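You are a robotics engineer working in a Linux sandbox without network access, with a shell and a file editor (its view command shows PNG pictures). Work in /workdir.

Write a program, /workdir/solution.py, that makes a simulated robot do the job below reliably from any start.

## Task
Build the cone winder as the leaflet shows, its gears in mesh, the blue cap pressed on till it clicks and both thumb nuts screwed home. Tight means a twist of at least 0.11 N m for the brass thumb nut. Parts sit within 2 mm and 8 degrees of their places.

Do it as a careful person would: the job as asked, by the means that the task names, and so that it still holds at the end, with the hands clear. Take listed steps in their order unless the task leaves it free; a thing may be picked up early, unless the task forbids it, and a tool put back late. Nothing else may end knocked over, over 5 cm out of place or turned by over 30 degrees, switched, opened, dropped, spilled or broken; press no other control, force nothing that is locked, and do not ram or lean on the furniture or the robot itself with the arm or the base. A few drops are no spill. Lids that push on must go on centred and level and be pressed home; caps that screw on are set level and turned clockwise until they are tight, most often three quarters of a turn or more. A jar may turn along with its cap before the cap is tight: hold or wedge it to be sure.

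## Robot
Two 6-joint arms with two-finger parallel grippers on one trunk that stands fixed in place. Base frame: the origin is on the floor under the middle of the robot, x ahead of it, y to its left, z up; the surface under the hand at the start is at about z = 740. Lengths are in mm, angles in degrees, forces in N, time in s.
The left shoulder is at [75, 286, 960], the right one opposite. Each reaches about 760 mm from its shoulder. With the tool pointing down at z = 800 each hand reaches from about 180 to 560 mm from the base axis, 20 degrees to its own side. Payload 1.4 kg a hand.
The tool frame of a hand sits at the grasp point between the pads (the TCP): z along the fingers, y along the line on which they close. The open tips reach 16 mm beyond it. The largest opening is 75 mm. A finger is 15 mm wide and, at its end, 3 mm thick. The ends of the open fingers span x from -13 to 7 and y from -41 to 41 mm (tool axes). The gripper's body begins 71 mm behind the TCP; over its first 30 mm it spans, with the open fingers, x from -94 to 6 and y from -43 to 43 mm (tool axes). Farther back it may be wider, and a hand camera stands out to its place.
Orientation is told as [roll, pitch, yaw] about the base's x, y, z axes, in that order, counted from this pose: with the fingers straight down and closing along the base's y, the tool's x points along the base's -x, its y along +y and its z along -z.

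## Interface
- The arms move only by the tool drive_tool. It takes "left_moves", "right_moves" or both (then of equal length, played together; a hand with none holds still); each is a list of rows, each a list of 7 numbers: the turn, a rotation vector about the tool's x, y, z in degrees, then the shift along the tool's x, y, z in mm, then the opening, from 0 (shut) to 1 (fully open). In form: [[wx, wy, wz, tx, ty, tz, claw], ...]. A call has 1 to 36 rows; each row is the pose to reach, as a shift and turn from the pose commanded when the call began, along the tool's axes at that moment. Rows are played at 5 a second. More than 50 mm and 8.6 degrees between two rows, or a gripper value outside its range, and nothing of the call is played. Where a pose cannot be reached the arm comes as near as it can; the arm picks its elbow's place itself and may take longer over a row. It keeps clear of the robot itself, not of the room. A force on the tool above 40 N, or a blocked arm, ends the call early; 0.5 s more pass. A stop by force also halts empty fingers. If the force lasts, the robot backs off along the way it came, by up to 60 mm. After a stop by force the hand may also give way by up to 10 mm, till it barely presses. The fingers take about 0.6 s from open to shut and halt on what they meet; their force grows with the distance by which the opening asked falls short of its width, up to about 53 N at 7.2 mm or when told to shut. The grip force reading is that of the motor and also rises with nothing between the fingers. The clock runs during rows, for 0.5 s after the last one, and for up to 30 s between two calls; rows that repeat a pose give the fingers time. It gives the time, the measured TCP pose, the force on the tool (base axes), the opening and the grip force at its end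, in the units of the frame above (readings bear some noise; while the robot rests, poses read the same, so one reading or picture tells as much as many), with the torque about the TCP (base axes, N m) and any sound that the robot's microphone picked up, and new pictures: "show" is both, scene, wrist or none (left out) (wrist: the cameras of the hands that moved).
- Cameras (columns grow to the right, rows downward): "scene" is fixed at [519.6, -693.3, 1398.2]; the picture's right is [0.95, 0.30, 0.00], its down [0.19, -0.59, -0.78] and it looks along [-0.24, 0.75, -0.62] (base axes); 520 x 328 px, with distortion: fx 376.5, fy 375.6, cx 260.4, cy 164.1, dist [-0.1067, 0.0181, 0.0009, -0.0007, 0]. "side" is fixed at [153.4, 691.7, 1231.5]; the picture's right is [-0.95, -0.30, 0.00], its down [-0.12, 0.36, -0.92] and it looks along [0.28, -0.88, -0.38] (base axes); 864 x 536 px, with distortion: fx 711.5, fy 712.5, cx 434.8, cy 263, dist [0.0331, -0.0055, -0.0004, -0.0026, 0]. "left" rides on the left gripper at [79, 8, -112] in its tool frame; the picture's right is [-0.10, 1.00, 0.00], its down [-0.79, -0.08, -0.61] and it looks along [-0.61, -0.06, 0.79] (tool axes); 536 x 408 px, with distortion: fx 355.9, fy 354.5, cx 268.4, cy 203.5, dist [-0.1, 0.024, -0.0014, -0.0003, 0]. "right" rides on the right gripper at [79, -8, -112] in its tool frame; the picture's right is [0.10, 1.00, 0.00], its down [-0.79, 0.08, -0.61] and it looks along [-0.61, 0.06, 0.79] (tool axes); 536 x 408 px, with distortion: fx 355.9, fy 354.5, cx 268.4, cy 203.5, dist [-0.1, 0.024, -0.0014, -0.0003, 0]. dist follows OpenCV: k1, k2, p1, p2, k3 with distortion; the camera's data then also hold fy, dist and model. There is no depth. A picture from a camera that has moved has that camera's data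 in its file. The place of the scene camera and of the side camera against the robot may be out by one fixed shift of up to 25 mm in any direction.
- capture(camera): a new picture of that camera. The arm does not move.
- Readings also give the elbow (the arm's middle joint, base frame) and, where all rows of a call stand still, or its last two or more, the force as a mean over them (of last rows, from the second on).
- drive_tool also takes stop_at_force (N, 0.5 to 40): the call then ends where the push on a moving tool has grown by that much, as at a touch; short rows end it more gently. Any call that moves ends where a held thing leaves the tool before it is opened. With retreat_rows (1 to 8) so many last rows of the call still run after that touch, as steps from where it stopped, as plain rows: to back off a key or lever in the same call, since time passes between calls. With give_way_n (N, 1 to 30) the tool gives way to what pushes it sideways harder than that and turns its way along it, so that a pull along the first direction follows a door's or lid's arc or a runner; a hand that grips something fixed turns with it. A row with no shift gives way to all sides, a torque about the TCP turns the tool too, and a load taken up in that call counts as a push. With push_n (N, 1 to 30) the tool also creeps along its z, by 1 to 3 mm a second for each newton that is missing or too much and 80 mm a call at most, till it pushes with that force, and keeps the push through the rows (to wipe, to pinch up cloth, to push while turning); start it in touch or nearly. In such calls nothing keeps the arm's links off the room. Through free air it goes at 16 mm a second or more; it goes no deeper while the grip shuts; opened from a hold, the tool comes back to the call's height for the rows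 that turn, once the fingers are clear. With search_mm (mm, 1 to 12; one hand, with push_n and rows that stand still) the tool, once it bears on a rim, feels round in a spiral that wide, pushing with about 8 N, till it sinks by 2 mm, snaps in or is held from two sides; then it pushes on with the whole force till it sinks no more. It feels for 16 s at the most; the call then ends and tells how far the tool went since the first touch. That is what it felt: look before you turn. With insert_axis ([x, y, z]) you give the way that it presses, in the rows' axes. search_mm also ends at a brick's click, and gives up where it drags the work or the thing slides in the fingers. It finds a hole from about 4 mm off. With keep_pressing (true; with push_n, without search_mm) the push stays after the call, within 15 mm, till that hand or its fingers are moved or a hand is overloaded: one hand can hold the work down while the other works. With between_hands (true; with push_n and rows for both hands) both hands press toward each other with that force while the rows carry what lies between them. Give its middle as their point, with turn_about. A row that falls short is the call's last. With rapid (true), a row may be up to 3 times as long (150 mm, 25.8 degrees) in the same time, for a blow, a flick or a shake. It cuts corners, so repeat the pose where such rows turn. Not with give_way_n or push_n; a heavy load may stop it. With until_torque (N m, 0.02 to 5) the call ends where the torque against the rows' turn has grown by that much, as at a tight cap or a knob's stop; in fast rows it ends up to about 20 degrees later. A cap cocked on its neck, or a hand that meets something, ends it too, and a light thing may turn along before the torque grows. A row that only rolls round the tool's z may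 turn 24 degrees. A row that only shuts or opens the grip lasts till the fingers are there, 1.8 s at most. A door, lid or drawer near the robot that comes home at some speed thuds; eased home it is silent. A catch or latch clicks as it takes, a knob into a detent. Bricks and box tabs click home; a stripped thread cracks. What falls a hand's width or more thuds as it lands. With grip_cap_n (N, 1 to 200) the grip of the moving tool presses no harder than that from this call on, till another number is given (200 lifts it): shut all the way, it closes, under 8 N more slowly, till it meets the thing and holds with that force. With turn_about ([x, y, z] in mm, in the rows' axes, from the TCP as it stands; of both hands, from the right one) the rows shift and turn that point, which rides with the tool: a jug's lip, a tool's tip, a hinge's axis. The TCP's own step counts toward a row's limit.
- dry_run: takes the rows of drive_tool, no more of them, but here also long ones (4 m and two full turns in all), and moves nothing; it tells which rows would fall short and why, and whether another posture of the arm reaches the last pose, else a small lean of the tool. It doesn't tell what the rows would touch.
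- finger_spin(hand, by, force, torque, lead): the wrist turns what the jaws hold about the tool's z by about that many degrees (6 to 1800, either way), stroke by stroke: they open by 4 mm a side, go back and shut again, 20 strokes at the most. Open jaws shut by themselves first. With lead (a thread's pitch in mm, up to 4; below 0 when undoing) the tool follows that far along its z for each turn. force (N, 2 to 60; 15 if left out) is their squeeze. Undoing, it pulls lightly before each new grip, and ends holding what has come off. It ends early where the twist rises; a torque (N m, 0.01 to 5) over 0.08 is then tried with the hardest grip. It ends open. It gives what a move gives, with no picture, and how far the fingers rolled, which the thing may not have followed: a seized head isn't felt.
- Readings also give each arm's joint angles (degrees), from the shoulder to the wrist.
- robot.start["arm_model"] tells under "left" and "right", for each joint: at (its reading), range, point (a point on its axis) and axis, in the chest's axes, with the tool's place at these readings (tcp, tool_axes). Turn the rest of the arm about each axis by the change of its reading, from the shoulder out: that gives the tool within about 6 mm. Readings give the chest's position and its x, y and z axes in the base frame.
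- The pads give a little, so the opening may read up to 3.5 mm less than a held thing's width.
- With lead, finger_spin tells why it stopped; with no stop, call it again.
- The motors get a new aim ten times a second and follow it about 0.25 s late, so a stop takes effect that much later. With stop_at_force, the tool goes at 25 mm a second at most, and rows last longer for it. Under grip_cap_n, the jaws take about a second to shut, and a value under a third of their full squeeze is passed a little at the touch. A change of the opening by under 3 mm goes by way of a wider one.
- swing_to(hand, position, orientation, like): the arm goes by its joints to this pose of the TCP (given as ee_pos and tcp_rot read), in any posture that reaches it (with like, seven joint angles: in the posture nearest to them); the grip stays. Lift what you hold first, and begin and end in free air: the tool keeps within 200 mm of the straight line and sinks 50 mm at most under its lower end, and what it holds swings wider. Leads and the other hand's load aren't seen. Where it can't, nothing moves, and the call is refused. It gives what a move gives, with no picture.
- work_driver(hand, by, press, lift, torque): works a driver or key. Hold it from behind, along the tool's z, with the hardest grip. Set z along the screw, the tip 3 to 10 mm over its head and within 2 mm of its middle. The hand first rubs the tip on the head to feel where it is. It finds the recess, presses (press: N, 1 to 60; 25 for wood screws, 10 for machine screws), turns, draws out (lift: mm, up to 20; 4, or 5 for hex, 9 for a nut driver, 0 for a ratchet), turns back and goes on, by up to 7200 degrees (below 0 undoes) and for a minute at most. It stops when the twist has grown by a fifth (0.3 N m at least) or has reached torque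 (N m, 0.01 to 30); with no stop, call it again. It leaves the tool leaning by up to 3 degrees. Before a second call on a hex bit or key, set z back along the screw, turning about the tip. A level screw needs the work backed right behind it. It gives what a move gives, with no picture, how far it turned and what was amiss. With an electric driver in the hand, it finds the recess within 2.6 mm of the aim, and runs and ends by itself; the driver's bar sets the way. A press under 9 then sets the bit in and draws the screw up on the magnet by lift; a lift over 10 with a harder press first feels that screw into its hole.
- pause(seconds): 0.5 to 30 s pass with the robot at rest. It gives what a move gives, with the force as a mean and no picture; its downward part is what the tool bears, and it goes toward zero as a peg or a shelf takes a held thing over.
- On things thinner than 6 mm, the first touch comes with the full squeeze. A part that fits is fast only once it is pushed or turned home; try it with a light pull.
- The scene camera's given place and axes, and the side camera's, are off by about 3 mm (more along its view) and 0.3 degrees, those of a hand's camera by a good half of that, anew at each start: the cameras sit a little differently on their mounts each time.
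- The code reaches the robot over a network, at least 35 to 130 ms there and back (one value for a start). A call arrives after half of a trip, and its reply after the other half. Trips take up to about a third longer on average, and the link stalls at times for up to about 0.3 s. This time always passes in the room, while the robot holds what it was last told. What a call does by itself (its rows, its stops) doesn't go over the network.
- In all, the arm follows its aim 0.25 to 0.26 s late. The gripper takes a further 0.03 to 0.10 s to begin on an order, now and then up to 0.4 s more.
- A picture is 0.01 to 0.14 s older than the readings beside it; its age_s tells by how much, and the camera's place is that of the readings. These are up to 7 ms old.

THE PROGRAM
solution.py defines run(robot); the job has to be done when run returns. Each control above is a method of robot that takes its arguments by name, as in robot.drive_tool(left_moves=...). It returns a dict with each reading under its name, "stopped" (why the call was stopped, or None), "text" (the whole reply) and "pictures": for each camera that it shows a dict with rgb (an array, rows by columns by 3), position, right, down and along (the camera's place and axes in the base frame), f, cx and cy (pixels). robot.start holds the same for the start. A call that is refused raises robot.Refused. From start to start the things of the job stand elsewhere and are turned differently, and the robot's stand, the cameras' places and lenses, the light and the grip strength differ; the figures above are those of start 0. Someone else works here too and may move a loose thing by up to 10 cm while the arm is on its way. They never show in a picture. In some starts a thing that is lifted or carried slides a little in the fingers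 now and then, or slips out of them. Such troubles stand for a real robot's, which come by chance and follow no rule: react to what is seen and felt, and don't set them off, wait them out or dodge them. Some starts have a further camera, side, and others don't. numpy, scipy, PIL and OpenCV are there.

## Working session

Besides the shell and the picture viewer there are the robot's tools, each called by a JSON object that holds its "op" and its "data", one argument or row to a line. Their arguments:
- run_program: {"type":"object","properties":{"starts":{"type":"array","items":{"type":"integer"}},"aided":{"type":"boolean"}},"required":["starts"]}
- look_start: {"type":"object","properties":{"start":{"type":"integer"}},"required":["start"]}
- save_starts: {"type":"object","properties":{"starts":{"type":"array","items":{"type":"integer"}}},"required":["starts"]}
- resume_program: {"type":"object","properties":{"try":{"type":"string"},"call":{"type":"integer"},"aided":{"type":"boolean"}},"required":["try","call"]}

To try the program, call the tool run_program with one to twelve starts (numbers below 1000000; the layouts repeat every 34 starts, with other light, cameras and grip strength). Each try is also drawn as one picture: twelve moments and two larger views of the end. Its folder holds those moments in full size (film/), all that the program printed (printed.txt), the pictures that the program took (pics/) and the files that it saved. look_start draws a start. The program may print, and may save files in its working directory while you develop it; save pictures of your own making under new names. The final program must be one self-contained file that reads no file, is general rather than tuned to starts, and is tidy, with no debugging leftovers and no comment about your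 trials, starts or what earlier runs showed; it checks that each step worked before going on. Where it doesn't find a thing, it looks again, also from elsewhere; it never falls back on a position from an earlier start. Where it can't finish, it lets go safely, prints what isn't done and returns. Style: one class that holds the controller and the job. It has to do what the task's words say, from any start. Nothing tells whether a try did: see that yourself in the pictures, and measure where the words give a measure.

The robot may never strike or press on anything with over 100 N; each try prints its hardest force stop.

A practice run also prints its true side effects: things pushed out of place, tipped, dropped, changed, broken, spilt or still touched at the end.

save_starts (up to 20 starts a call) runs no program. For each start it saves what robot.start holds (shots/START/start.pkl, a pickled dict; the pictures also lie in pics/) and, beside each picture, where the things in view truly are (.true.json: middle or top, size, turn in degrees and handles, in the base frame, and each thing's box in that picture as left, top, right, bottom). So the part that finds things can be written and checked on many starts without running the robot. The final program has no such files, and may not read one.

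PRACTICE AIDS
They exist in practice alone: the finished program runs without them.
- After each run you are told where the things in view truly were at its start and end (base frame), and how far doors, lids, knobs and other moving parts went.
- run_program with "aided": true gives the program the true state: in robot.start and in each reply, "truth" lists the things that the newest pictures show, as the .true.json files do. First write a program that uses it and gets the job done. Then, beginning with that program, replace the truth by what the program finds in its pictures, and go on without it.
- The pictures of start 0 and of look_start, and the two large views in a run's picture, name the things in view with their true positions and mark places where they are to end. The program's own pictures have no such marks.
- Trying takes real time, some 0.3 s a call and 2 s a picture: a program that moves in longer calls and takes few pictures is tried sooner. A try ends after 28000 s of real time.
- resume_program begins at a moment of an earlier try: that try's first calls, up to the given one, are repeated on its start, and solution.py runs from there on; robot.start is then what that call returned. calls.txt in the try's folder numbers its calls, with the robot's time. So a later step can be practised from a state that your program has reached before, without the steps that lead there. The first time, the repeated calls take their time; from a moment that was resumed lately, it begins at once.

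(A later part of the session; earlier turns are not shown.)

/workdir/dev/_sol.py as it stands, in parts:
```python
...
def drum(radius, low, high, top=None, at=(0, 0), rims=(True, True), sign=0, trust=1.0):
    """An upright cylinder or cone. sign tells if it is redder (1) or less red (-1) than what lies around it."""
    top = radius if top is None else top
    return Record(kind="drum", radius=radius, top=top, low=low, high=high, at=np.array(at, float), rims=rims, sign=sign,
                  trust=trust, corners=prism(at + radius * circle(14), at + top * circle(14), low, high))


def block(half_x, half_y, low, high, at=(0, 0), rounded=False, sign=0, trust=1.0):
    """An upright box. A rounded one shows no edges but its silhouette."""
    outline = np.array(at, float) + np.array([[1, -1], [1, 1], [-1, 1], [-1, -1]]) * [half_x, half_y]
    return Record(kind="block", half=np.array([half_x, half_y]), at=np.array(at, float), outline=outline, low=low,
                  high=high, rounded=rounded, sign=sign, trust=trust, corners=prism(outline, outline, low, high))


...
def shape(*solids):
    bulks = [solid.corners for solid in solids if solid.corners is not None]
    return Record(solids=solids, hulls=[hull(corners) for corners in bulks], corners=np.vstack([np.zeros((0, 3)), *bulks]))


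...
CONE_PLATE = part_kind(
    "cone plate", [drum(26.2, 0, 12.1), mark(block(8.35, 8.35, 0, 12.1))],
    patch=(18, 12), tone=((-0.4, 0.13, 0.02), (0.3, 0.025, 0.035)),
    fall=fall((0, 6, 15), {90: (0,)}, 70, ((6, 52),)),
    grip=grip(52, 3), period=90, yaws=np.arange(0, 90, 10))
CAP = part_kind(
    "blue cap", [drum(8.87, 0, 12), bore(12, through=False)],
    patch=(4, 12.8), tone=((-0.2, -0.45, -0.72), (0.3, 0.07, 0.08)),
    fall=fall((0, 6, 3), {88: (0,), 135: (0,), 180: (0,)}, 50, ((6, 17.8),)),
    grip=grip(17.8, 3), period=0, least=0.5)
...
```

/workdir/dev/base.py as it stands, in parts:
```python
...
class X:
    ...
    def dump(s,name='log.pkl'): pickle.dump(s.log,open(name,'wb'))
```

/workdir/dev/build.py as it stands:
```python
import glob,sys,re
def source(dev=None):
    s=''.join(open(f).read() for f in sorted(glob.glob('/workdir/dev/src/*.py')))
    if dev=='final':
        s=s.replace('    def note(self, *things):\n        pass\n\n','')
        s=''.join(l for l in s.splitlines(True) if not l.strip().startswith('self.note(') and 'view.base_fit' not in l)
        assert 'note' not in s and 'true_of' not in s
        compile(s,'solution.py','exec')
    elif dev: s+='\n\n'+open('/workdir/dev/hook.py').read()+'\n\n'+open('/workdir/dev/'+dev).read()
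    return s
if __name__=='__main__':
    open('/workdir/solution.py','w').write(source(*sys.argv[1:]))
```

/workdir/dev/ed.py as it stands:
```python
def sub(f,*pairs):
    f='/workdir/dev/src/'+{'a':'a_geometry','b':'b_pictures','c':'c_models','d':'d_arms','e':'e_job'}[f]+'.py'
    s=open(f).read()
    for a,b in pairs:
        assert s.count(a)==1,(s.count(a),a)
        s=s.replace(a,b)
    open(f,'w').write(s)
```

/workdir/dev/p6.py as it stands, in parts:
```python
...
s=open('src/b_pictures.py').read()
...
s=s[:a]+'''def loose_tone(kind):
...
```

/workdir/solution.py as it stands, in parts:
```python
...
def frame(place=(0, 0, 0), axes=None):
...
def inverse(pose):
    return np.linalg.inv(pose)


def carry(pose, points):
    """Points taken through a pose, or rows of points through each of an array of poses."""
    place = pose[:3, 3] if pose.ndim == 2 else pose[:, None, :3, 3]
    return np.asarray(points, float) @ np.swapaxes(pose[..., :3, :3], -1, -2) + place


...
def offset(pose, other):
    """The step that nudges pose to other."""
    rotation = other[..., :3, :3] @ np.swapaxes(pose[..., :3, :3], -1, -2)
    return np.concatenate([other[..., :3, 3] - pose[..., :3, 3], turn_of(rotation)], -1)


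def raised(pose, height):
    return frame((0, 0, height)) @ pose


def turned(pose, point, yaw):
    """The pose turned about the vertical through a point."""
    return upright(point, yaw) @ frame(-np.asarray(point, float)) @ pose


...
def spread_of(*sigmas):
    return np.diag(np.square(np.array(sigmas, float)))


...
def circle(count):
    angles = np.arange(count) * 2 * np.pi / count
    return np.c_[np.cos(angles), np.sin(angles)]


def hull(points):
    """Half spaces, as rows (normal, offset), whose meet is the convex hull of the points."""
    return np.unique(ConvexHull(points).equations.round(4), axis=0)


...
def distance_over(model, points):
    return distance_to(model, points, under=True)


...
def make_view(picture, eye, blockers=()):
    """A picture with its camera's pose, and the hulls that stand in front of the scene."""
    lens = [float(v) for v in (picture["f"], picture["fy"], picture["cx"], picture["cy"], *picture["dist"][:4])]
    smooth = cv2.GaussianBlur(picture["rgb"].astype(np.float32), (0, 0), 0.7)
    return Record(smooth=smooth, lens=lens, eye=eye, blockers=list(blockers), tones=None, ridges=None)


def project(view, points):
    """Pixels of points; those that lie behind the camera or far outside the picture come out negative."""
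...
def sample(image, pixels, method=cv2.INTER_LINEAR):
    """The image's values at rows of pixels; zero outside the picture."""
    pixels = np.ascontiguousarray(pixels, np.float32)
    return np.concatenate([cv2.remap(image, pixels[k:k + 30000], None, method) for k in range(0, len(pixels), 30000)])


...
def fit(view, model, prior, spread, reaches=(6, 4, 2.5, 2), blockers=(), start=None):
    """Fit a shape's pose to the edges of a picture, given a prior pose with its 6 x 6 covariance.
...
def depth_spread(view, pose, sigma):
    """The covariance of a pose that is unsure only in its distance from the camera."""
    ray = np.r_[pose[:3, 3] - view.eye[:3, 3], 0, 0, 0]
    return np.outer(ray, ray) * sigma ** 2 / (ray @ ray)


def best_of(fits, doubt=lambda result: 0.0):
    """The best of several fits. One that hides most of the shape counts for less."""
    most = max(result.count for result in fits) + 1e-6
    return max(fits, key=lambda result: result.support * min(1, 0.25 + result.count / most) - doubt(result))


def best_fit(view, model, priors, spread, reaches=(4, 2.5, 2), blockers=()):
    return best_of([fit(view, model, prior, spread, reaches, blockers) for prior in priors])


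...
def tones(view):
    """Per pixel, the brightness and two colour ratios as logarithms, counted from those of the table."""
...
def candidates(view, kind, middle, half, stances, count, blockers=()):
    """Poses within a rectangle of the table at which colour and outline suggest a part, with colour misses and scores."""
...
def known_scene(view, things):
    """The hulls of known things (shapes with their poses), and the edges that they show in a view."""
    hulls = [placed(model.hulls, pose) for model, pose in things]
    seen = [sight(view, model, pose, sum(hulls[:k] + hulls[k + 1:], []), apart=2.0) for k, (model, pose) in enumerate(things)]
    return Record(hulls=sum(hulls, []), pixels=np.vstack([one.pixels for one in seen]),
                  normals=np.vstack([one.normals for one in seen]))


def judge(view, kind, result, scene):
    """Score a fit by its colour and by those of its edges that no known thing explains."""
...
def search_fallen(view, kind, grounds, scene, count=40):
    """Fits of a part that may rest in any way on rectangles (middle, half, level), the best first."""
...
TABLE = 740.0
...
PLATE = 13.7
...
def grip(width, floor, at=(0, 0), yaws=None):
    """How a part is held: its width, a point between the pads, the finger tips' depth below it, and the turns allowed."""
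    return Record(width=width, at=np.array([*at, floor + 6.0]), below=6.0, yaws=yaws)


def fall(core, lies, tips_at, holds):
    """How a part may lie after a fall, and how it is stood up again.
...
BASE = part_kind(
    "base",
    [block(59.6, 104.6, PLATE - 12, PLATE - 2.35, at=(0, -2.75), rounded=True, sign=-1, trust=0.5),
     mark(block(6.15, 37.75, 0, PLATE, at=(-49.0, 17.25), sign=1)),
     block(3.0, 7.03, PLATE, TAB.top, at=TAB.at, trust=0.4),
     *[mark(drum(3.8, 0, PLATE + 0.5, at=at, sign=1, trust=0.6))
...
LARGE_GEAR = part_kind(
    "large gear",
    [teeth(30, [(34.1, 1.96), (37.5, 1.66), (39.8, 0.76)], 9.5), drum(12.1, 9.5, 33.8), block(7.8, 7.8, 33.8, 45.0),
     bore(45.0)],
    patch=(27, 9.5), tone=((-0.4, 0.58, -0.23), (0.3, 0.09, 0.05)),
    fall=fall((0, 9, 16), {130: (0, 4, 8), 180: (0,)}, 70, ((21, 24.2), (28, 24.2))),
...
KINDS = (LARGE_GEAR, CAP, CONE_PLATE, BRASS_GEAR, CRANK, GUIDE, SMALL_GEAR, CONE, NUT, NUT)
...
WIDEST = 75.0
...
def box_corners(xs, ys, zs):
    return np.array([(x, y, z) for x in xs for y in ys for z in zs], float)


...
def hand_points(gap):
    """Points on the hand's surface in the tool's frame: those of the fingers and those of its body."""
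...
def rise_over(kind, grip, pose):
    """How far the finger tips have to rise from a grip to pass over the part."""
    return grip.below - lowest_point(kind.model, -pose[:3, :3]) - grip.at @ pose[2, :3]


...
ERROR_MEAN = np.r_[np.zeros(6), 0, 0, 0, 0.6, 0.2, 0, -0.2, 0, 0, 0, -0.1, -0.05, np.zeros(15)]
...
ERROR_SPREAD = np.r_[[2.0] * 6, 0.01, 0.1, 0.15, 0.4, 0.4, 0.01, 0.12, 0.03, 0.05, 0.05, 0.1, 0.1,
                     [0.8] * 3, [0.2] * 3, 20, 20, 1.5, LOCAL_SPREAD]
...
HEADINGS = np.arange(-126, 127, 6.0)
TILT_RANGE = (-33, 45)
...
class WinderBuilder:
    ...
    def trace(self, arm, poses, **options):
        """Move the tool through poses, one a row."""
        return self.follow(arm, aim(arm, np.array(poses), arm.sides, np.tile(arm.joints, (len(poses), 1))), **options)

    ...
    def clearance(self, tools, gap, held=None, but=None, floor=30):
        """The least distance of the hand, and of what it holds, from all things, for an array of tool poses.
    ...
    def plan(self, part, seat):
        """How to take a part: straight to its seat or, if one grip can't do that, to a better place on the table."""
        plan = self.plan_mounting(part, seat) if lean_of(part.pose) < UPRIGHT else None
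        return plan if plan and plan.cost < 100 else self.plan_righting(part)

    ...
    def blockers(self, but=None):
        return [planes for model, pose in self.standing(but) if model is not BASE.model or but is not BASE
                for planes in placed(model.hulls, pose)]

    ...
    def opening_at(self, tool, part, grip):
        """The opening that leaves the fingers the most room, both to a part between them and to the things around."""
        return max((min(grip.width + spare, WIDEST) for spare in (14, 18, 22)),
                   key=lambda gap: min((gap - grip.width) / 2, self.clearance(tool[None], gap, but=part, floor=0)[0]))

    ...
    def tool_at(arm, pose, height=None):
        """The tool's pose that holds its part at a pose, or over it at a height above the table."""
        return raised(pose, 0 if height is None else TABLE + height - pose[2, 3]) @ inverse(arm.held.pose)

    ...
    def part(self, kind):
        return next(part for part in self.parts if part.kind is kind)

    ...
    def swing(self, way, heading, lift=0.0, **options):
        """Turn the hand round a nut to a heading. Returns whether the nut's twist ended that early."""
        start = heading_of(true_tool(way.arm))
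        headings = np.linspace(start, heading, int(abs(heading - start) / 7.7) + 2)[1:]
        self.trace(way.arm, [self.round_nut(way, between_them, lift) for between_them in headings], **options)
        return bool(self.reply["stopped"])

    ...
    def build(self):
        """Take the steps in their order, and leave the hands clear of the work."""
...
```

```bash
cd /workdir/dev; python - <<'E'
import glob,re
for f in sorted(glob.glob('../runs/0*/log.txt')):
    L=open(f).read().split('\n')
    for i,l in enumerate(L):
        if ('slipped out' in l or 'slid in' in l) and not any('INJECTED' in x for x in L[i-3:i]):
            nxt=next((x for x in L[i:i+12] if re.search(r' T\d',x)),'')
            prev=next((x for x in L[i::-1] if 'look' in x),'')
            print(f.split('/')[2],l[:75],'|',L[i-1].split('] ',1)[1][:45],'|',re.search(r'\[ ?(\d+)[^\]]*\] h',prev).group(0)[:22] if prev else '', re.search(r' T\d.*',nxt).group(0)[:60] if nxt else '')
E
grep -h " seated " ../runs/03[2-8]*/log.txt | python -c "
import sys,re,collections,numpy as np
D=collections.defaultdict(list)
for l in sys.stdin:
    m=re.search(r'seated ([a-z ]+) (0\.\d\d) ([\d.]+) \[(.*?)\]',l)
    if float(m.group(2))>.4 and abs(float(m.group(4).split()[2]))<4: D[m.group(1)].append(float(m.group(3)))
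for k in D: print(k,np.percentile(D[k],[0,3,10,50]))
"
```

```text
022_start39 [25 81/172] TROUBLE small gear the small gear slipped out of the fingers |   ROBOT ['stopped in row 8 (right hand): the  | [ 502.9 -175.8  784.7] 
023_start39 [248 385/652] TROUBLE the yarn guide slid in the fingers |   wider 0.58 51.89 [ 0.1  0.7 -7.7  1.9  0.7  | [ 271.4 -195.   818.8]  T267,-192,787 y-109 t0 f740
023_start40 [388 541/865] TROUBLE the yarn guide slid in the fingers |   wider 0.51 41.25 [ 1.2 -4.1 -8.2 -1.1 -1.4  | [ 429.6 -116.9  837.2]  T422,-178,787 y-92 t0 f740
023_start40 [517 692/1053] TROUBLE the yarn guide slid in the fingers |   wider 0.50 42.03 [ 1.  -2.2 -4.7 -0.3 -1.1  | [ 429.6 -119.8  831.4] 
023_start40 [517 692/1053] FAILED yarn guide the yarn guide slid in the fingers | TROUBLE the yarn guide slid in the fingers | [ 429.6 -119.8  831.4] 
023_start45 [291 453/725] TROUBLE the yarn guide slid in the fingers |   wider 0.50 41.87 [ 1.2 -2.3 -4.2 -0.2 -1.4  | [ 425.8 -164.8  831. ]  T375,-177,787 y-89 t0 f740
023_start45 [327 501/783] TROUBLE the yarn guide slid in the fingers |   wider 0.48 40.27 [ 0.8 -1.7 -3.8 -0.1 -0.8  | [ 426.5 -164.5  831.2]  T376,-178,787 y-89 t0 f740
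023_start45 [364 548/838] TROUBLE the yarn guide slid in the fingers |   wider 0.50 41.24 [ 1.3 -3.1 -4.3 -0.  -1.3  | [ 424.8 -164.9  829.9]  T375,-176,787 y-90 t0 f740
023_start46 [480 631/973] TROUBLE the yarn guide slid in the fingers |   wider 0.59 50.92 [  0.1  -1.1 -14.3   1.2   | [ 483.1 -107.3  830.1]  T425,-126,787 y-91 t0 f740
023_start47 [163 265/486] TROUBLE the blue cap slid in the fingers | held 16.80 0.28 9.26 [ 0.1 -0.   0.   0.3 -0. | [242.8 128.4 780. ] h  T250,118,747 y-113 t0 f740
023_start47 [179 282/511] TROUBLE the blue cap slid in the fingers | held 17.00 0.30 9.70 [-0.1  0.2  0.2  0.1 -0. | [260.2 122.3 779.6] h  T273,116,747 y-112 t0 f740
023_start49 [48 92/239] TROUBLE the brass gear slid in the fingers |   wider 0.31 65.15 [-2.8 -0.1  2.6 -0.4  0.9  | [ 541.7 -192.9  780.6]  T552,-192,749 y-115 t0 f740
026_start56 [51 102/294] TROUBLE the brass gear slipped out of the fingers |   ROBOT ['stopped in row 7 (right hand): the  | [ 516.5 -236.9  783.7]  T529,-245,749 y-100 t0 f740
026_start57 [75 144/344] TROUBLE the large gear slipped out of the fingers |   ROBOT ['stopped in row 7 (left hand): the h | [554.5 108.  776.9] h  T554,111,763 y-68 t0 f740
026_start59 [25 70/242] TROUBLE the small gear slipped out of the fingers |   ROBOT ['heard: thud'] | [ 490.6 -163.3  783.6]  T405,-83,754 y132 t104 f730
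029_start69 [53 119/300] TROUBLE the brass gear slipped out of the fingers | at grip 0.56 [ 1.4  0.   0.8  0.1 -0.2  0.1] | [ 533.5 -241.   766.3]  T523,-246,749 y-73 t0 f740
029_start70 [229 332/563] FAILED the thumb nut slipped out of the fingers | at grip 0.68 [ 1.2  1.2  0.8  0.3 -0.  -0.3] | [411.4 -36.8 761.1] h  T369,-233,787 y-95 t0 f740
032_start83 [75 136/341] TROUBLE the large gear slipped out of the fingers |   ROBOT ['stopped in row 8 (left hand): the h | [514.9 178.8 777.9] h  T535,125,763 y-91 t0 f740
032_start85 [480 840/1672] TROUBLE the yarn guide slid in the fingers |   wider 0.37 42.85 [-1.6 -7.4 10.7  2.4 -0.3  | [ 423.9 -112.3  813.4]  T373,-123,814 y-92 t3 f767
033_start90 [25 58/160] TROUBLE the small gear slid in the fingers |   wider 0.61 127.86 [  0.3   0.2 -17.    0.6  | [ 433.7 -174.2  785.3]  T448,-185,762 y-67 t0 f740
033_start91 [554 1009/1900] TROUBLE the yarn guide slipped out of the fingers | at grip 0.26 [ 2.   0.8 -1.8  0.1 -0.1  0.2] | [ 566.2 -375.9  796.4]  T599,-391,748 y-116 t96 f733
033_start99 [220 353/799] TROUBLE the thumb nut slipped out of the fingers | held 23.80 0.60 43.82 [ 0.  -0.1 -0.1 -0.6 -0 | [325.3 -33.2 776.9] h  T243,13,747 y-93 t0 f740;385,-22,747 y-57 t0 f740
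036_start111 [73 135/306] TROUBLE the large gear slipped out of the fingers | held 25.40 0.67 256.98 [ 0.8  0.1  1.6  0.2 - | [507.5 175.  778.4] h  T503,91,773 y-64 t17 f736
036_start113 [474 874/1255] TROUBLE the yarn guide slid in the fingers |   wider 0.64 60.13 [ 0.2 -0.4 -8.2 -0.6  0.   | [ 395.6 -315.2  819.2]  T395,-312,787 y-81 t0 f740
038_start114 [424 829/1758] TROUBLE the thumb nut slipped out of the fingers | held 25.40 0.67 48.57 [ 0.5  0.   0.9 -0.  -0 | [410.3  -7.8 775.6] h  T515,26,818 y-94 t0 f810;447,2,752 y89 t90 f735
038_start114 [534 1045/2097] TROUBLE the yarn guide slid in the fingers |   wider 0.63 52.86 [-0.1  0.2 -4.5  0.  -1.1  | [ 475.1 -168.9  811.2]  T467,-175,787 y-43 t0 f740
038_start116 [612 2262/5113] TROUBLE the thumb nut slipped out of the fingers |   ROBOT ['heard: thud', 'stopped in row 10 (r | [252.6  23.1 778.3] h  T272,4,747 y107 t180 f740;465,26,818 y-87 t0 f810
038_start119 [297 1060/2249] TROUBLE the brass gear slipped out of the fingers | at grip 0.34 [ 0.6  0.5  1.1  0.1  0.  -0.1] | [295.2 -93.7 779.2] h  T293,-92,751 y-46 t173 f737
small gear [ 90.42    93.2081  96.411  105.12  ]
brass gear [ 80.56    82.1484  87.9    105.36  ]
large gear [180.41   199.6988 245.784  267.37  ]
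blue cap [27.52   28.1344 29.82   33.51  ]
cone plate [73.32   78.8068 81.024  90.41  ]
cone [47.32  52.477 55.385 60.31 ]
thumb nut [41.7    42.7876 46.02   54.29  ]
crank [ 86.92    91.0681 102.352  117.41  ]
yarn guide [33.93   37.4573 39.266  45.795 ]
```

```bash
cd /workdir/dev; python - <<'E'
from ed import sub
sub('e',("""        there, height = best.support > (0.42 if kind is CAP or kind is CONE_PLATE else 0.28), (best.pose - start)[2, 3]
""","""        there = best.support > (0.42 if kind is CAP or kind is CONE_PLATE else 0.28) and best.count > 15
        height = (best.pose - start)[2, 3]
"""))
sub('c',("""TRUNK = shape(block(120, 435, 0, 882, at=(52, 0)), *[drum(75, 882, 1020, at=(75, y)) for y in (-286, 286)])""",
"""TRUNK = shape(block(120, 435, 0, 882, at=(52, 0)), drum(60, 882, 1400),
              *[drum(75, 882, 1020, at=(75, y)) for y in (-286, 286)])"""),
("the robot's own slab and shoulders and, counted","the robot's own slab, mast and shoulders and, counted"))
E
grep -n '.\{121,\}' src/*.py | grep -v "self.note("
```

```text
src/a_geometry.py:131:    return Record(kind="teeth", count=count, outline=outline, radius=flank[-1][0], top=flank[-1][0], at=np.zeros(2), low=0.0,
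src/a_geometry.py:150:    return Record(solids=solids, hulls=[hull(corners) for corners in bulks], corners=np.vstack([np.zeros((0, 3)), *bulks]))
src/b_pictures.py:122:    """The turn by whole teeth that brings a gear's square onto the edges of some views, each given with the gear's pose."""
src/b_pictures.py:182:    """Poses within a rectangle of the table at which colour and outline suggest a part, with colour misses and scores."""
src/b_pictures.py:221:    """Sightings of parts anywhere on the table. Of two at one place, the one that explains more of the picture stays."""
src/b_pictures.py:237:    return [[turn([0, 0, yaw]) @ turn([0, lean, 0]) @ turn([0, 0, spin]) for yaw in around] for lean, spin, around in ways]
src/b_pictures.py:252:    return np.exp(-np.square((sample(tones(view), project(view, points)[:, None])[:, 0] - mean) / spread).sum(1) / 10).mean()
src/b_pictures.py:258:    seen = [sight(view, model, pose, sum(hulls[:k] + hulls[k + 1:], []), apart=2.0) for k, (model, pose) in enumerate(things)]
src/b_pictures.py:281:        spread = spread_about(pose, carry(pose, kind.fall.core), spread_of(6, 6, 1.5, 7, 7, 7)) + depth_spread(view, pose, 2)
src/b_pictures.py:297:            found += [(score, pose, level) for pose, _, score in candidates(view, body, middle, half, stances, 4, scene.hulls)]
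src/c_models.py:35:    """How a part is held: its width, a point between the pads, the finger tips' depth below it, and the turns allowed."""
src/c_models.py:141:                   for side in (-1, 1) for points, outward in ((back, (0, 1, 0)), (front, (0, -1, 0)), (tip, (0, 0, 1)))])
src/d_arms.py:37:                  joints=np.array(model["at"])[JOINTS], command=reading, sides=np.zeros(6), sag=np.zeros(6), opening=WIDEST,
src/d_arms.py:113:    """A cost for each pose that grows as the arm nears full stretch, full fold or a joint's end; above 100 out of reach."""
src/e_job.py:37:        """Command the tool through poses, one a row. Returns whether a tight grip's twist or the arm's reach ended it."""
src/e_job.py:149:        corners = np.array([frame((*(far * way), 0)) @ end for far in (70, 150) for end in (last, first) for way in circle(8)])
src/e_job.py:180:        points = local @ np.swapaxes(tools[:, :3, :3], 1, 2).astype(np.float32) + tools[:, None, :3, 3].astype(np.float32)
src/e_job.py:199:            room = np.minimum(room, distance_over(kind.model, carry(inverse(pose) @ tools[able], hand_points(0)[1])).min(1))
src/e_job.py:226:                    alike = np.exp(-np.square((firsts[:, None] - old.first) / 25)) + np.exp(-np.square((lasts - old.last) / 25))
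src/e_job.py:237:        ways = np.array([(yaw, tilt) for yaw in (*HEADINGS, along, wrap(along + 180)) for tilt in np.arange(-35, 46, 5.0)])
src/e_job.py:255:                    2 * (old.arm is arm) * np.exp(-np.square((tilts - old.tilt) / 12) - np.square((yaws - old.first) / 25))
src/e_job.py:267:        best = max((fit(view, outline, np.eye(4), spread_of(1.7, 1.7, 1.7, 0.17, 0.17, 0.17), (5, 3, 2), start=frame(step))
src/e_job.py:286:        """Take a picture. Where it shows the base, that corrects the camera's pose and, in free air, the arm's errors."""
src/e_job.py:342:        """A pose whose camera has a point in the clear part of its picture, from as near to a height and tilt as it can.
src/e_job.py:366:        """The pose nearest to the given one, but farther back or higher, whose camera has a point well in its picture."""
src/e_job.py:377:        """Look over the table with both hands till the parts have been seen from two places. Returns whether they were."""
src/e_job.py:411:            groups = [[other for other in found if np.linalg.norm(offset(one.pose, other.pose)[:2]) < 10] for one in found]
src/e_job.py:432:            priors = [best.pose, *(frame(step) @ part.pose for step in box_corners((-5, 0, 5), (-5, 0, 5), (-unsure, unsure)))]
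src/e_job.py:468:                      for pose in twisted for ahead in (-3, 3) for down in (-3, 0, 3, 6, 10, 14) for swing in (-10, 0, 10)]
src/e_job.py:472:                             lambda other: 0.05 * (other is not near) + np.linalg.norm(offset(taken, other.pose)[3:]) / 100)
src/e_job.py:501:        """Turn a seat as its gear's square is turned. The teeth tell the fine turn, close views of the square the rest."""
src/e_job.py:521:        tools = np.array([hand_pose(point + [0, 0, up], yaw, lean) @ frame((back, 0, 0)) for yaw, lean, up, back in ways])
src/e_job.py:608:            over, opening = raised(target, rise_over(kind, plan.grip, part.pose) + 25), self.opening_at(target, part, plan.grip)
src/e_job.py:639:        found = best_fit(view, kind.model, [frame(step) @ part.pose for step in 2.5 * np.c_[[(0, 0), *circle(4)], np.zeros(5)]],
src/e_job.py:685:        self.trace(arm, [self.tool_at(arm, goal, level) for level in (*levels[1:-1], (levels[-2] + 2 * height) / 3, height)],
src/e_job.py:691:        """Lower the held part to a height, and aim deeper while friction holds it up. Returns the height that it reached."""
src/e_job.py:762:        for tilt in {np.clip(needed, TILT_RANGE[0] + margin, TILT_RANGE[1] - margin) for margin in (-9, -5, 0, 4, 8, 14, 25)}:
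src/e_job.py:920:        """How a hand turns farthest round a nut: its arm and tilt, its first and last heading, and one to watch from."""
src/e_job.py:928:                            for first in range(len(HEADINGS)) for last in range(first + 6, min(first + 24, len(HEADINGS)))]
src/e_job.py:968:        firm = self.swing(way, way.last, -8 if loose else -0.5, touching=True, **({"until_torque": 0.22} if nearly_home else {}))
src/e_job.py:1012:        """Set a nut on a shaft and screw it home. deeper is how far the fingers may reach down beyond their usual grip."""
src/e_job.py:1059:                "crank": simply(CRANK, self.set_on_square, LEFT_SHAFT, SQUARE_SEAT, CRANK_YAW, period=360, gear=LARGE_GEAR),
```

```bash
cd /workdir/dev; cat > e5.py <<'E'
from ed import sub
sub('a',
("""    return Record(kind="teeth", count=count, outline=outline, radius=flank[-1][0], top=flank[-1][0], at=np.zeros(2), low=0.0,
                  high=high, rounded=False,""","""    return Record(kind="teeth", count=count, outline=outline, radius=flank[-1][0], top=flank[-1][0], at=np.zeros(2),
                  low=0.0, high=high, rounded=False,"""),
("""hulls=[hull(corners) for corners in bulks], corners=np.vstack(""","""hulls=[hull(corners) for corners in bulks],
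                  corners=np.vstack("""))
sub('b',
("onto the edges of some views, each given with the gear's pose.","onto the edges in sightings (view, gear's pose)."),
("Poses within a rectangle of the table at which colour and outline suggest a part, with colour misses and scores.",
 "Poses in a rectangle of the table where colour and outline suggest a part, with colour misses and scores."),
("Of two at one place, the one that explains more of the picture stays.","Of two at one place, the one that explains more edges stays."),
("""for yaw in around] for lean, spin, around in ways]""","""for yaw in around]
            for lean, spin, around in ways]"""),
("""    return np.exp(-np.square((sample(tones(view), project(view, points)[:, None])[:, 0] - mean) / spread).sum(1) / 10).mean()""",
"""    colours = sample(tones(view), project(view, points)[:, None])[:, 0]
    return np.exp(-np.square((colours - mean) / spread).sum(1) / 10).mean()"""),
("""apart=2.0) for k, (model, pose) in enumerate(things)]""","""apart=2.0)
            for k, (model, pose) in enumerate(things)]"""),
("""spread_of(6, 6, 1.5, 7, 7, 7)) + depth_spread(view, pose, 2)
        result = fit(view, kind.model, pose, spread, reaches, scene.hulls)""","""spread_of(6, 6, 1.5, 7, 7, 7))
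        result = fit(view, kind.model, pose, spread + depth_spread(view, pose, 2), reaches, scene.hulls)"""),
("""[(score, pose, level) for pose, _, score in candidates(""","""[(score, pose, level)
                      for pose, _, score in candidates("""))
sub('c',
("its width, a point between the pads, the finger tips' depth below it, and the turns allowed.","its width, a point between the pads, the tips' depth below it, and the turns allowed."),
("""                   for side in (-1, 1) for points, outward in (""","""                   for side in (-1, 1)
                   for points, outward in ("""))
sub('d',
("""sag=np.zeros(6), opening=WIDEST,
                  gap=WIDEST, errors=ERROR_MEAN.copy(), spread=spread_of(*ERROR_SPREAD), last_look=np.zeros(6),
                  calibrated""","""sag=np.zeros(6),
                  opening=WIDEST, gap=WIDEST, errors=ERROR_MEAN.copy(), spread=spread_of(*ERROR_SPREAD),
                  last_look=np.zeros(6), calibrated"""),
("A cost for each pose that grows as the arm nears full stretch, full fold or a joint's end; above 100 out of reach.",
 "For each pose, a cost that grows near full stretch, full fold or a joint's end; above 100 it is out of reach."))
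sub('e',
("Returns whether a tight grip's twist or the arm's reach ended it.","Returns whether a twist or the arm's reach ended it early."),
("""@ end for far in (70, 150) for end in (last, first) for way in circle(8)])""","""@ end
                            for far in (70, 150) for end in (last, first) for way in circle(8)])"""),
("""        local = np.vstack([body, fingers, *load]).astype(np.float32)
        points = local @ np.swapaxes(tools[:, :3, :3], 1, 2).astype(np.float32) + tools[:, None, :3, 3].astype(np.float32)
""","""        local, tools = np.vstack([body, fingers, *load]).astype(np.float32), tools.astype(np.float32)
        points = local @ np.swapaxes(tools[:, :3, :3], 1, 2) + tools[:, None, :3, 3]
"""),
("""            room = self.clearance(tools[able], kind.grip.width + spare, but=part)
            room = np.minimum(room, distance_over(kind.model, carry(inverse(pose) @ tools[able], hand_points(0)[1])).min(1))
""","""            room = np.minimum(self.clearance(tools[able], kind.grip.width + spare, but=part),
                              distance_over(kind.model, carry(inverse(pose) @ tools[able], hand_points(0)[1])).min(1))
"""),
("""                    alike = np.exp(-np.square((firsts[:, None] - old.first) / 25)) + np.exp(-np.square((lasts - old.last) / 25))
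                    cost += (old.arm is arm) * np.exp(-np.square((tilt - old.tilt) / 12)) * alike
""","""                    alike = nearness(firsts[:, None] - old.first, 25) + nearness(lasts - old.last, 25)
                    cost += (old.arm is arm) * nearness(tilt - old.tilt, 12) * alike
"""),
("""        ways = np.array([(yaw, tilt) for yaw in (*HEADINGS, along, wrap(along + 180)) for tilt in np.arange(-35, 46, 5.0)])
""","""        ways = np.array(list(product((*HEADINGS, along, wrap(along + 180)), np.arange(-35, 46, 5.0))))
"""),
("""2 * (old.arm is arm) * np.exp(-np.square((tilts - old.tilt) / 12) - np.square((yaws - old.first) / 25))""",
 """2 * (old.arm is arm) * nearness(tilts - old.tilt, 12) * nearness(yaws - old.first, 25)"""),
("""        best = max((fit(view, outline, np.eye(4), spread_of(1.7, 1.7, 1.7, 0.17, 0.17, 0.17), (5, 3, 2), start=frame(step))
""","""        spread = spread_of(1.7, 1.7, 1.7, 0.17, 0.17, 0.17)
        best = max((fit(view, outline, np.eye(4), spread, (5, 3, 2), start=frame(step))
"""),
("Take a picture. Where it shows the base, that corrects the camera's pose and, in free air, the arm's errors.",
 "Take a picture. If it shows the base, correct the camera's pose and, in free air, the arm's errors."),
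("""A pose whose camera has a point in the clear part of its picture, from as near to a height and tilt as it can.

        Returns its cost and the pose.""","""A pose that has a point in the clear part of the hand's picture, from as near to a height and tilt as it can.

        Returns its cost and the pose."""),
("The pose nearest to the given one, but farther back or higher, whose camera has a point well in its picture.",
 "The nearest pose, farther back or higher than the given one, that has a point well in the hand's picture."),
("Look over the table with both hands till the parts have been seen from two places. Returns whether they were.",
 "Look over the table with both hands till the parts were seen from two places. Returns whether they were."),
("""other.pose)[:2]) < 10] for one in found]""","""other.pose)[:2]) < 10]
                      for one in found]"""),
("""            priors = [best.pose, *(frame(step) @ part.pose for step in box_corners((-5, 0, 5), (-5, 0, 5), (-unsure, unsure)))]
""","""            steps = box_corners((-5, 0, 5), (-5, 0, 5), (-unsure, unsure))
            priors = [best.pose, *(frame(step) @ part.pose for step in steps)]
"""),
("""                      for pose in twisted for ahead in (-3, 3) for down in (-3, 0, 3, 6, 10, 14) for swing in (-10, 0, 10)]""",
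"""                      for pose, ahead, down, swing in product(twisted, (-3, 3), (-3, 0, 3, 6, 10, 14), (-10, 0, 10))]"""),
("""            result = best_of([near, *(fit(view, model, pose, spread, (6, 4, 2.5, 2), blockers) for pose in priors)],
                             lambda other: 0.05 * (other is not near) + np.linalg.norm(offset(taken, other.pose)[3:]) / 100)
""","""            fits = [near, *(fit(view, model, pose, spread, (6, 4, 2.5, 2), blockers) for pose in priors)]
            result = best_of(fits, lambda one: 0.05 * (one is not near) + np.linalg.norm(offset(taken, one.pose)[3:]) / 100)
""".replace("lambda one: 0.05 * (one is not near) + np.linalg.norm(offset(taken, one.pose)[3:]) / 100)","lambda one: (5 * (one is not near) + angle_between(taken, one.pose)) / 100)")),
("Turn a seat as its gear's square is turned. The teeth tell the fine turn, close views of the square the rest.",
 "Turn a seat as its gear's square is turned. The teeth tell the fine turn, the square's edges the rest."),
("""@ frame((back, 0, 0)) for yaw, lean, up, back in ways])""","""@ frame((back, 0, 0))
                          for yaw, lean, up, back in ways])"""),
("""            over, opening = raised(target, rise_over(kind, plan.grip, part.pose) + 25), self.opening_at(target, part, plan.grip)
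""","""            over = raised(target, rise_over(kind, plan.grip, part.pose) + 25)
            opening = self.opening_at(target, part, plan.grip)
"""),
("""        found = best_fit(view, kind.model, [frame(step) @ part.pose for step in 2.5 * np.c_[[(0, 0), *circle(4)], np.zeros(5)]],
                         spread_of(2, 2, 0.7, 0.2, 0.2, 2) + depth_spread(view, part.pose, 1.5), (6, 4, 2.5, 2),
                         self.blockers(part))
""","""        priors = [frame((*step, 0)) @ part.pose for step in ((0, 0), *(2.5 * circle(4)))]
        spread = spread_of(2, 2, 0.7, 0.2, 0.2, 2) + depth_spread(view, part.pose, 1.5)
        found = best_fit(view, kind.model, priors, spread, (6, 4, 2.5, 2), self.blockers(part))
"""),
("""        self.trace(arm, [self.tool_at(arm, goal, level) for level in (*levels[1:-1], (levels[-2] + 2 * height) / 3, height)],
                   touching=True, **options)
""","""        levels = (*levels[1:-1], (levels[-2] + 2 * height) / 3, height)
        self.trace(arm, [self.tool_at(arm, goal, level) for level in levels], touching=True, **options)
"""),
("Lower the held part to a height, and aim deeper while friction holds it up. Returns the height that it reached.",
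 "Lower the held part to a height, aiming deeper while friction holds it up. Returns the height reached."),
("""        for tilt in {np.clip(needed, TILT_RANGE[0] + margin, TILT_RANGE[1] - margin) for margin in (-9, -5, 0, 4, 8, 14, 25)}:
""","""        margins = np.array([-9, -5, 0, 4, 8, 14, 25])
        for tilt in np.unique(np.clip(needed, TILT_RANGE[0] + margins, TILT_RANGE[1] - margins)):
"""),
("How a hand turns farthest round a nut: its arm and tilt, its first and last heading, and one to watch from.",
 "How a hand turns farthest round a nut: its arm, tilt, first and last heading, and one to watch from."),
("""                            for first in range(len(HEADINGS)) for last in range(first + 6""","""                            for first in range(len(HEADINGS))
                            for last in range(first + 6"""),
("""        firm = self.swing(way, way.last, -8 if loose else -0.5, touching=True, **({"until_torque": 0.22} if nearly_home else {}))
""","""        limit = {"until_torque": 2 * TIGHT} if nearly_home else {}
        firm = self.swing(way, way.last, -8 if loose else -0.5, touching=True, **limit)
"""),
("NUT_SPARE = 18\n","NUT_SPARE = 18\nTIGHT = 0.11\n"),
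("Set a nut on a shaft and screw it home. deeper is how far the fingers may reach down beyond their usual grip.",
 "Set a nut on a shaft and screw it home. deeper is how far the fingers may reach below their usual grip."),
("""CRANK_YAW, period=360, gear=LARGE_GEAR),""","""CRANK_YAW, period=360,
                                gear=LARGE_GEAR),"""))
sub('a',("""def wrap(angle""","""def angle_between(pose, other):
    return np.linalg.norm(offset(pose, other)[3:])


def nearness(difference, scale):
    return np.exp(-np.square(difference / scale))


def wrap(angle"""))
E
python e5.py; grep -n '.\{121,\}' src/*.py | grep -v "self.note("; python build.py final; python - <<'E'
import ast,builtins,re
src=open('/workdir/solution.py').read(); t=ast.parse(src)
defs=[n.name for n in ast.walk(t) if isinstance(n,(ast.FunctionDef,ast.ClassDef))]+[x.id for n in t.body if isinstance(n,ast.Assign) for x in n.targets if isinstance(x,ast.Name)]
print([d for d in defs if len(re.findall(r'\b'+d+r'\b',src))<2])
E
```

```text
['run']
```

```bash
cd /workdir/dev; cat > t22.py <<'E'
import sys,glob,re,pickle,numpy as np
import build
exec(build.source())
KEY={'small gear':'small','brass gear':'brass g','large gear':'large','crank':'crank','cone plate':'cone p','blue cap':'blue','cone':'winding','thumb nut':'brass t','yarn guide':'yarn'}
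def cases(d):
    L=open(d+'/log.txt').read().split('\n'); looks=[]; step=None
    for l in L:
        if '] STEP ' in l: step=l.split('STEP ')[1]; step='thumb nut' if step.startswith('nut') else step
        m=re.search(r'\]   look (\d+)',l)
        if m: looks.append(int(m.group(1)))
        m=re.search(r'examined (\d+) (\w+)',l)
        if m and int(m.group(1))>0: yield step,looks[-2],looks[-1],l
def load(V,log,n):
    v=V[n]; pic=log[v['call']][2]['pictures'][v['side']]
    view=make_view(pic,v['eye'],v['blockers']); view.on_base=v['on_base']; return view
if __name__=='__main__':
  out=[]
  runs=[d for d in sorted(glob.glob('../runs/0*')) if int(d.split('/')[-1][:3])>=29 and d.split('/')[-1][:3]!='037']
  for d in runs[int(sys.argv[1])::2]:
    try: C=[c for c in cases(d) if c[0] in KEY]
    except OSError: continue
    if not C: continue
    V={v['n']:v for v in pickle.load(open(d+'/views.pkl','rb'))}; log=pickle.load(open(d+'/log.pkl','rb'))[1]
    for name,n1,n2,line in C[:14]:
        if n1 not in V or n2 not in V: continue
        kind=next(k for k in KINDS if k.name==name)
        v1,v2=load(V,log,n1),load(V,log,n2)
        pp=[p for k,p in V[n1]['parts'] if k==name and p is not None and p[2,3]<790]
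        T=[t for t in V[n2]['truth'] if t['name'].startswith(KEY[name])]
        if not pp or not T: continue
        pose=min(pp,key=lambda p:min(np.linalg.norm(p[:2,3]-t['centre'][:2]) for t in T))
        core=carry(pose,kind.fall.core); t=min(T,key=lambda t:np.linalg.norm(core[:2]-t['centre'][:2]))
        things=[(next(kk for kk in KINDS if kk.name==k).model,p) for k,p in V[n1]['parts'] if p is not None and p is not pose]+[(BASE.model,V[n1]['base'])]
        s1,s2=known_scene(v1,things),known_scene(v2,things)
        grounds=[(core[:2],(35,35),level) for level in (TABLE,TABLE+PLATE)]
        G=[g for g in search_fallen(v1,kind,grounds,s1) if g.score>.28][:15]; rows=[]
        for g in G:
            c=judge(v2,kind,fit(v2,kind.model,g.pose,g.spread+spread_of(2,2,1.5,3,3,3),(8,5,3,2),s2.hulls),s2)
            rows.append(dict(g=g,c=c))
        out.append(dict(run=d,n=(n1,n2),name=name,truth=t,rows=rows,on=(v1.on_base,v2.on_base),things=[(k,p) for k,p in V[n1]['parts'] if p is not None and p is not pose],base=V[n1]['base'],
            views=[dict(pic=log[V[n]['call']][2]['pictures'][V[n]['side']],eye=V[n]['eye'],blockers=V[n]['blockers']) for n in (n1,n2)]))
        print(d,name,n1,len(G),flush=True)
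    del log
  pickle.dump(out,open('ex%s.pkl'%sys.argv[1],'wb'))
E
export OMP_NUM_THREADS=1 OPENBLAS_NUM_THREADS=1; (nohup python t22.py 0 > ex0.txt 2>&1 &) ; (nohup python t22.py 1 > ex1.txt 2>&1 &); sleep 45; cat ex0.txt ex1.txt; free -m; cp ../solution.py final_v2.py
```

```text
../runs/031_start77 brass gear 16 9
../runs/031_start77 brass gear 23 10
../runs/031_start77 brass gear 29 14
../runs/031_start77 brass gear 35 13
../runs/031_start76 small gear 12 8
../runs/031_start76 crank 35 5
../runs/031_start76 cone 62 6
               total        used        free      shared  buff/cache   available
Mem:            3984         664        3012          13         571        3319
Swap:              0           0           0
```

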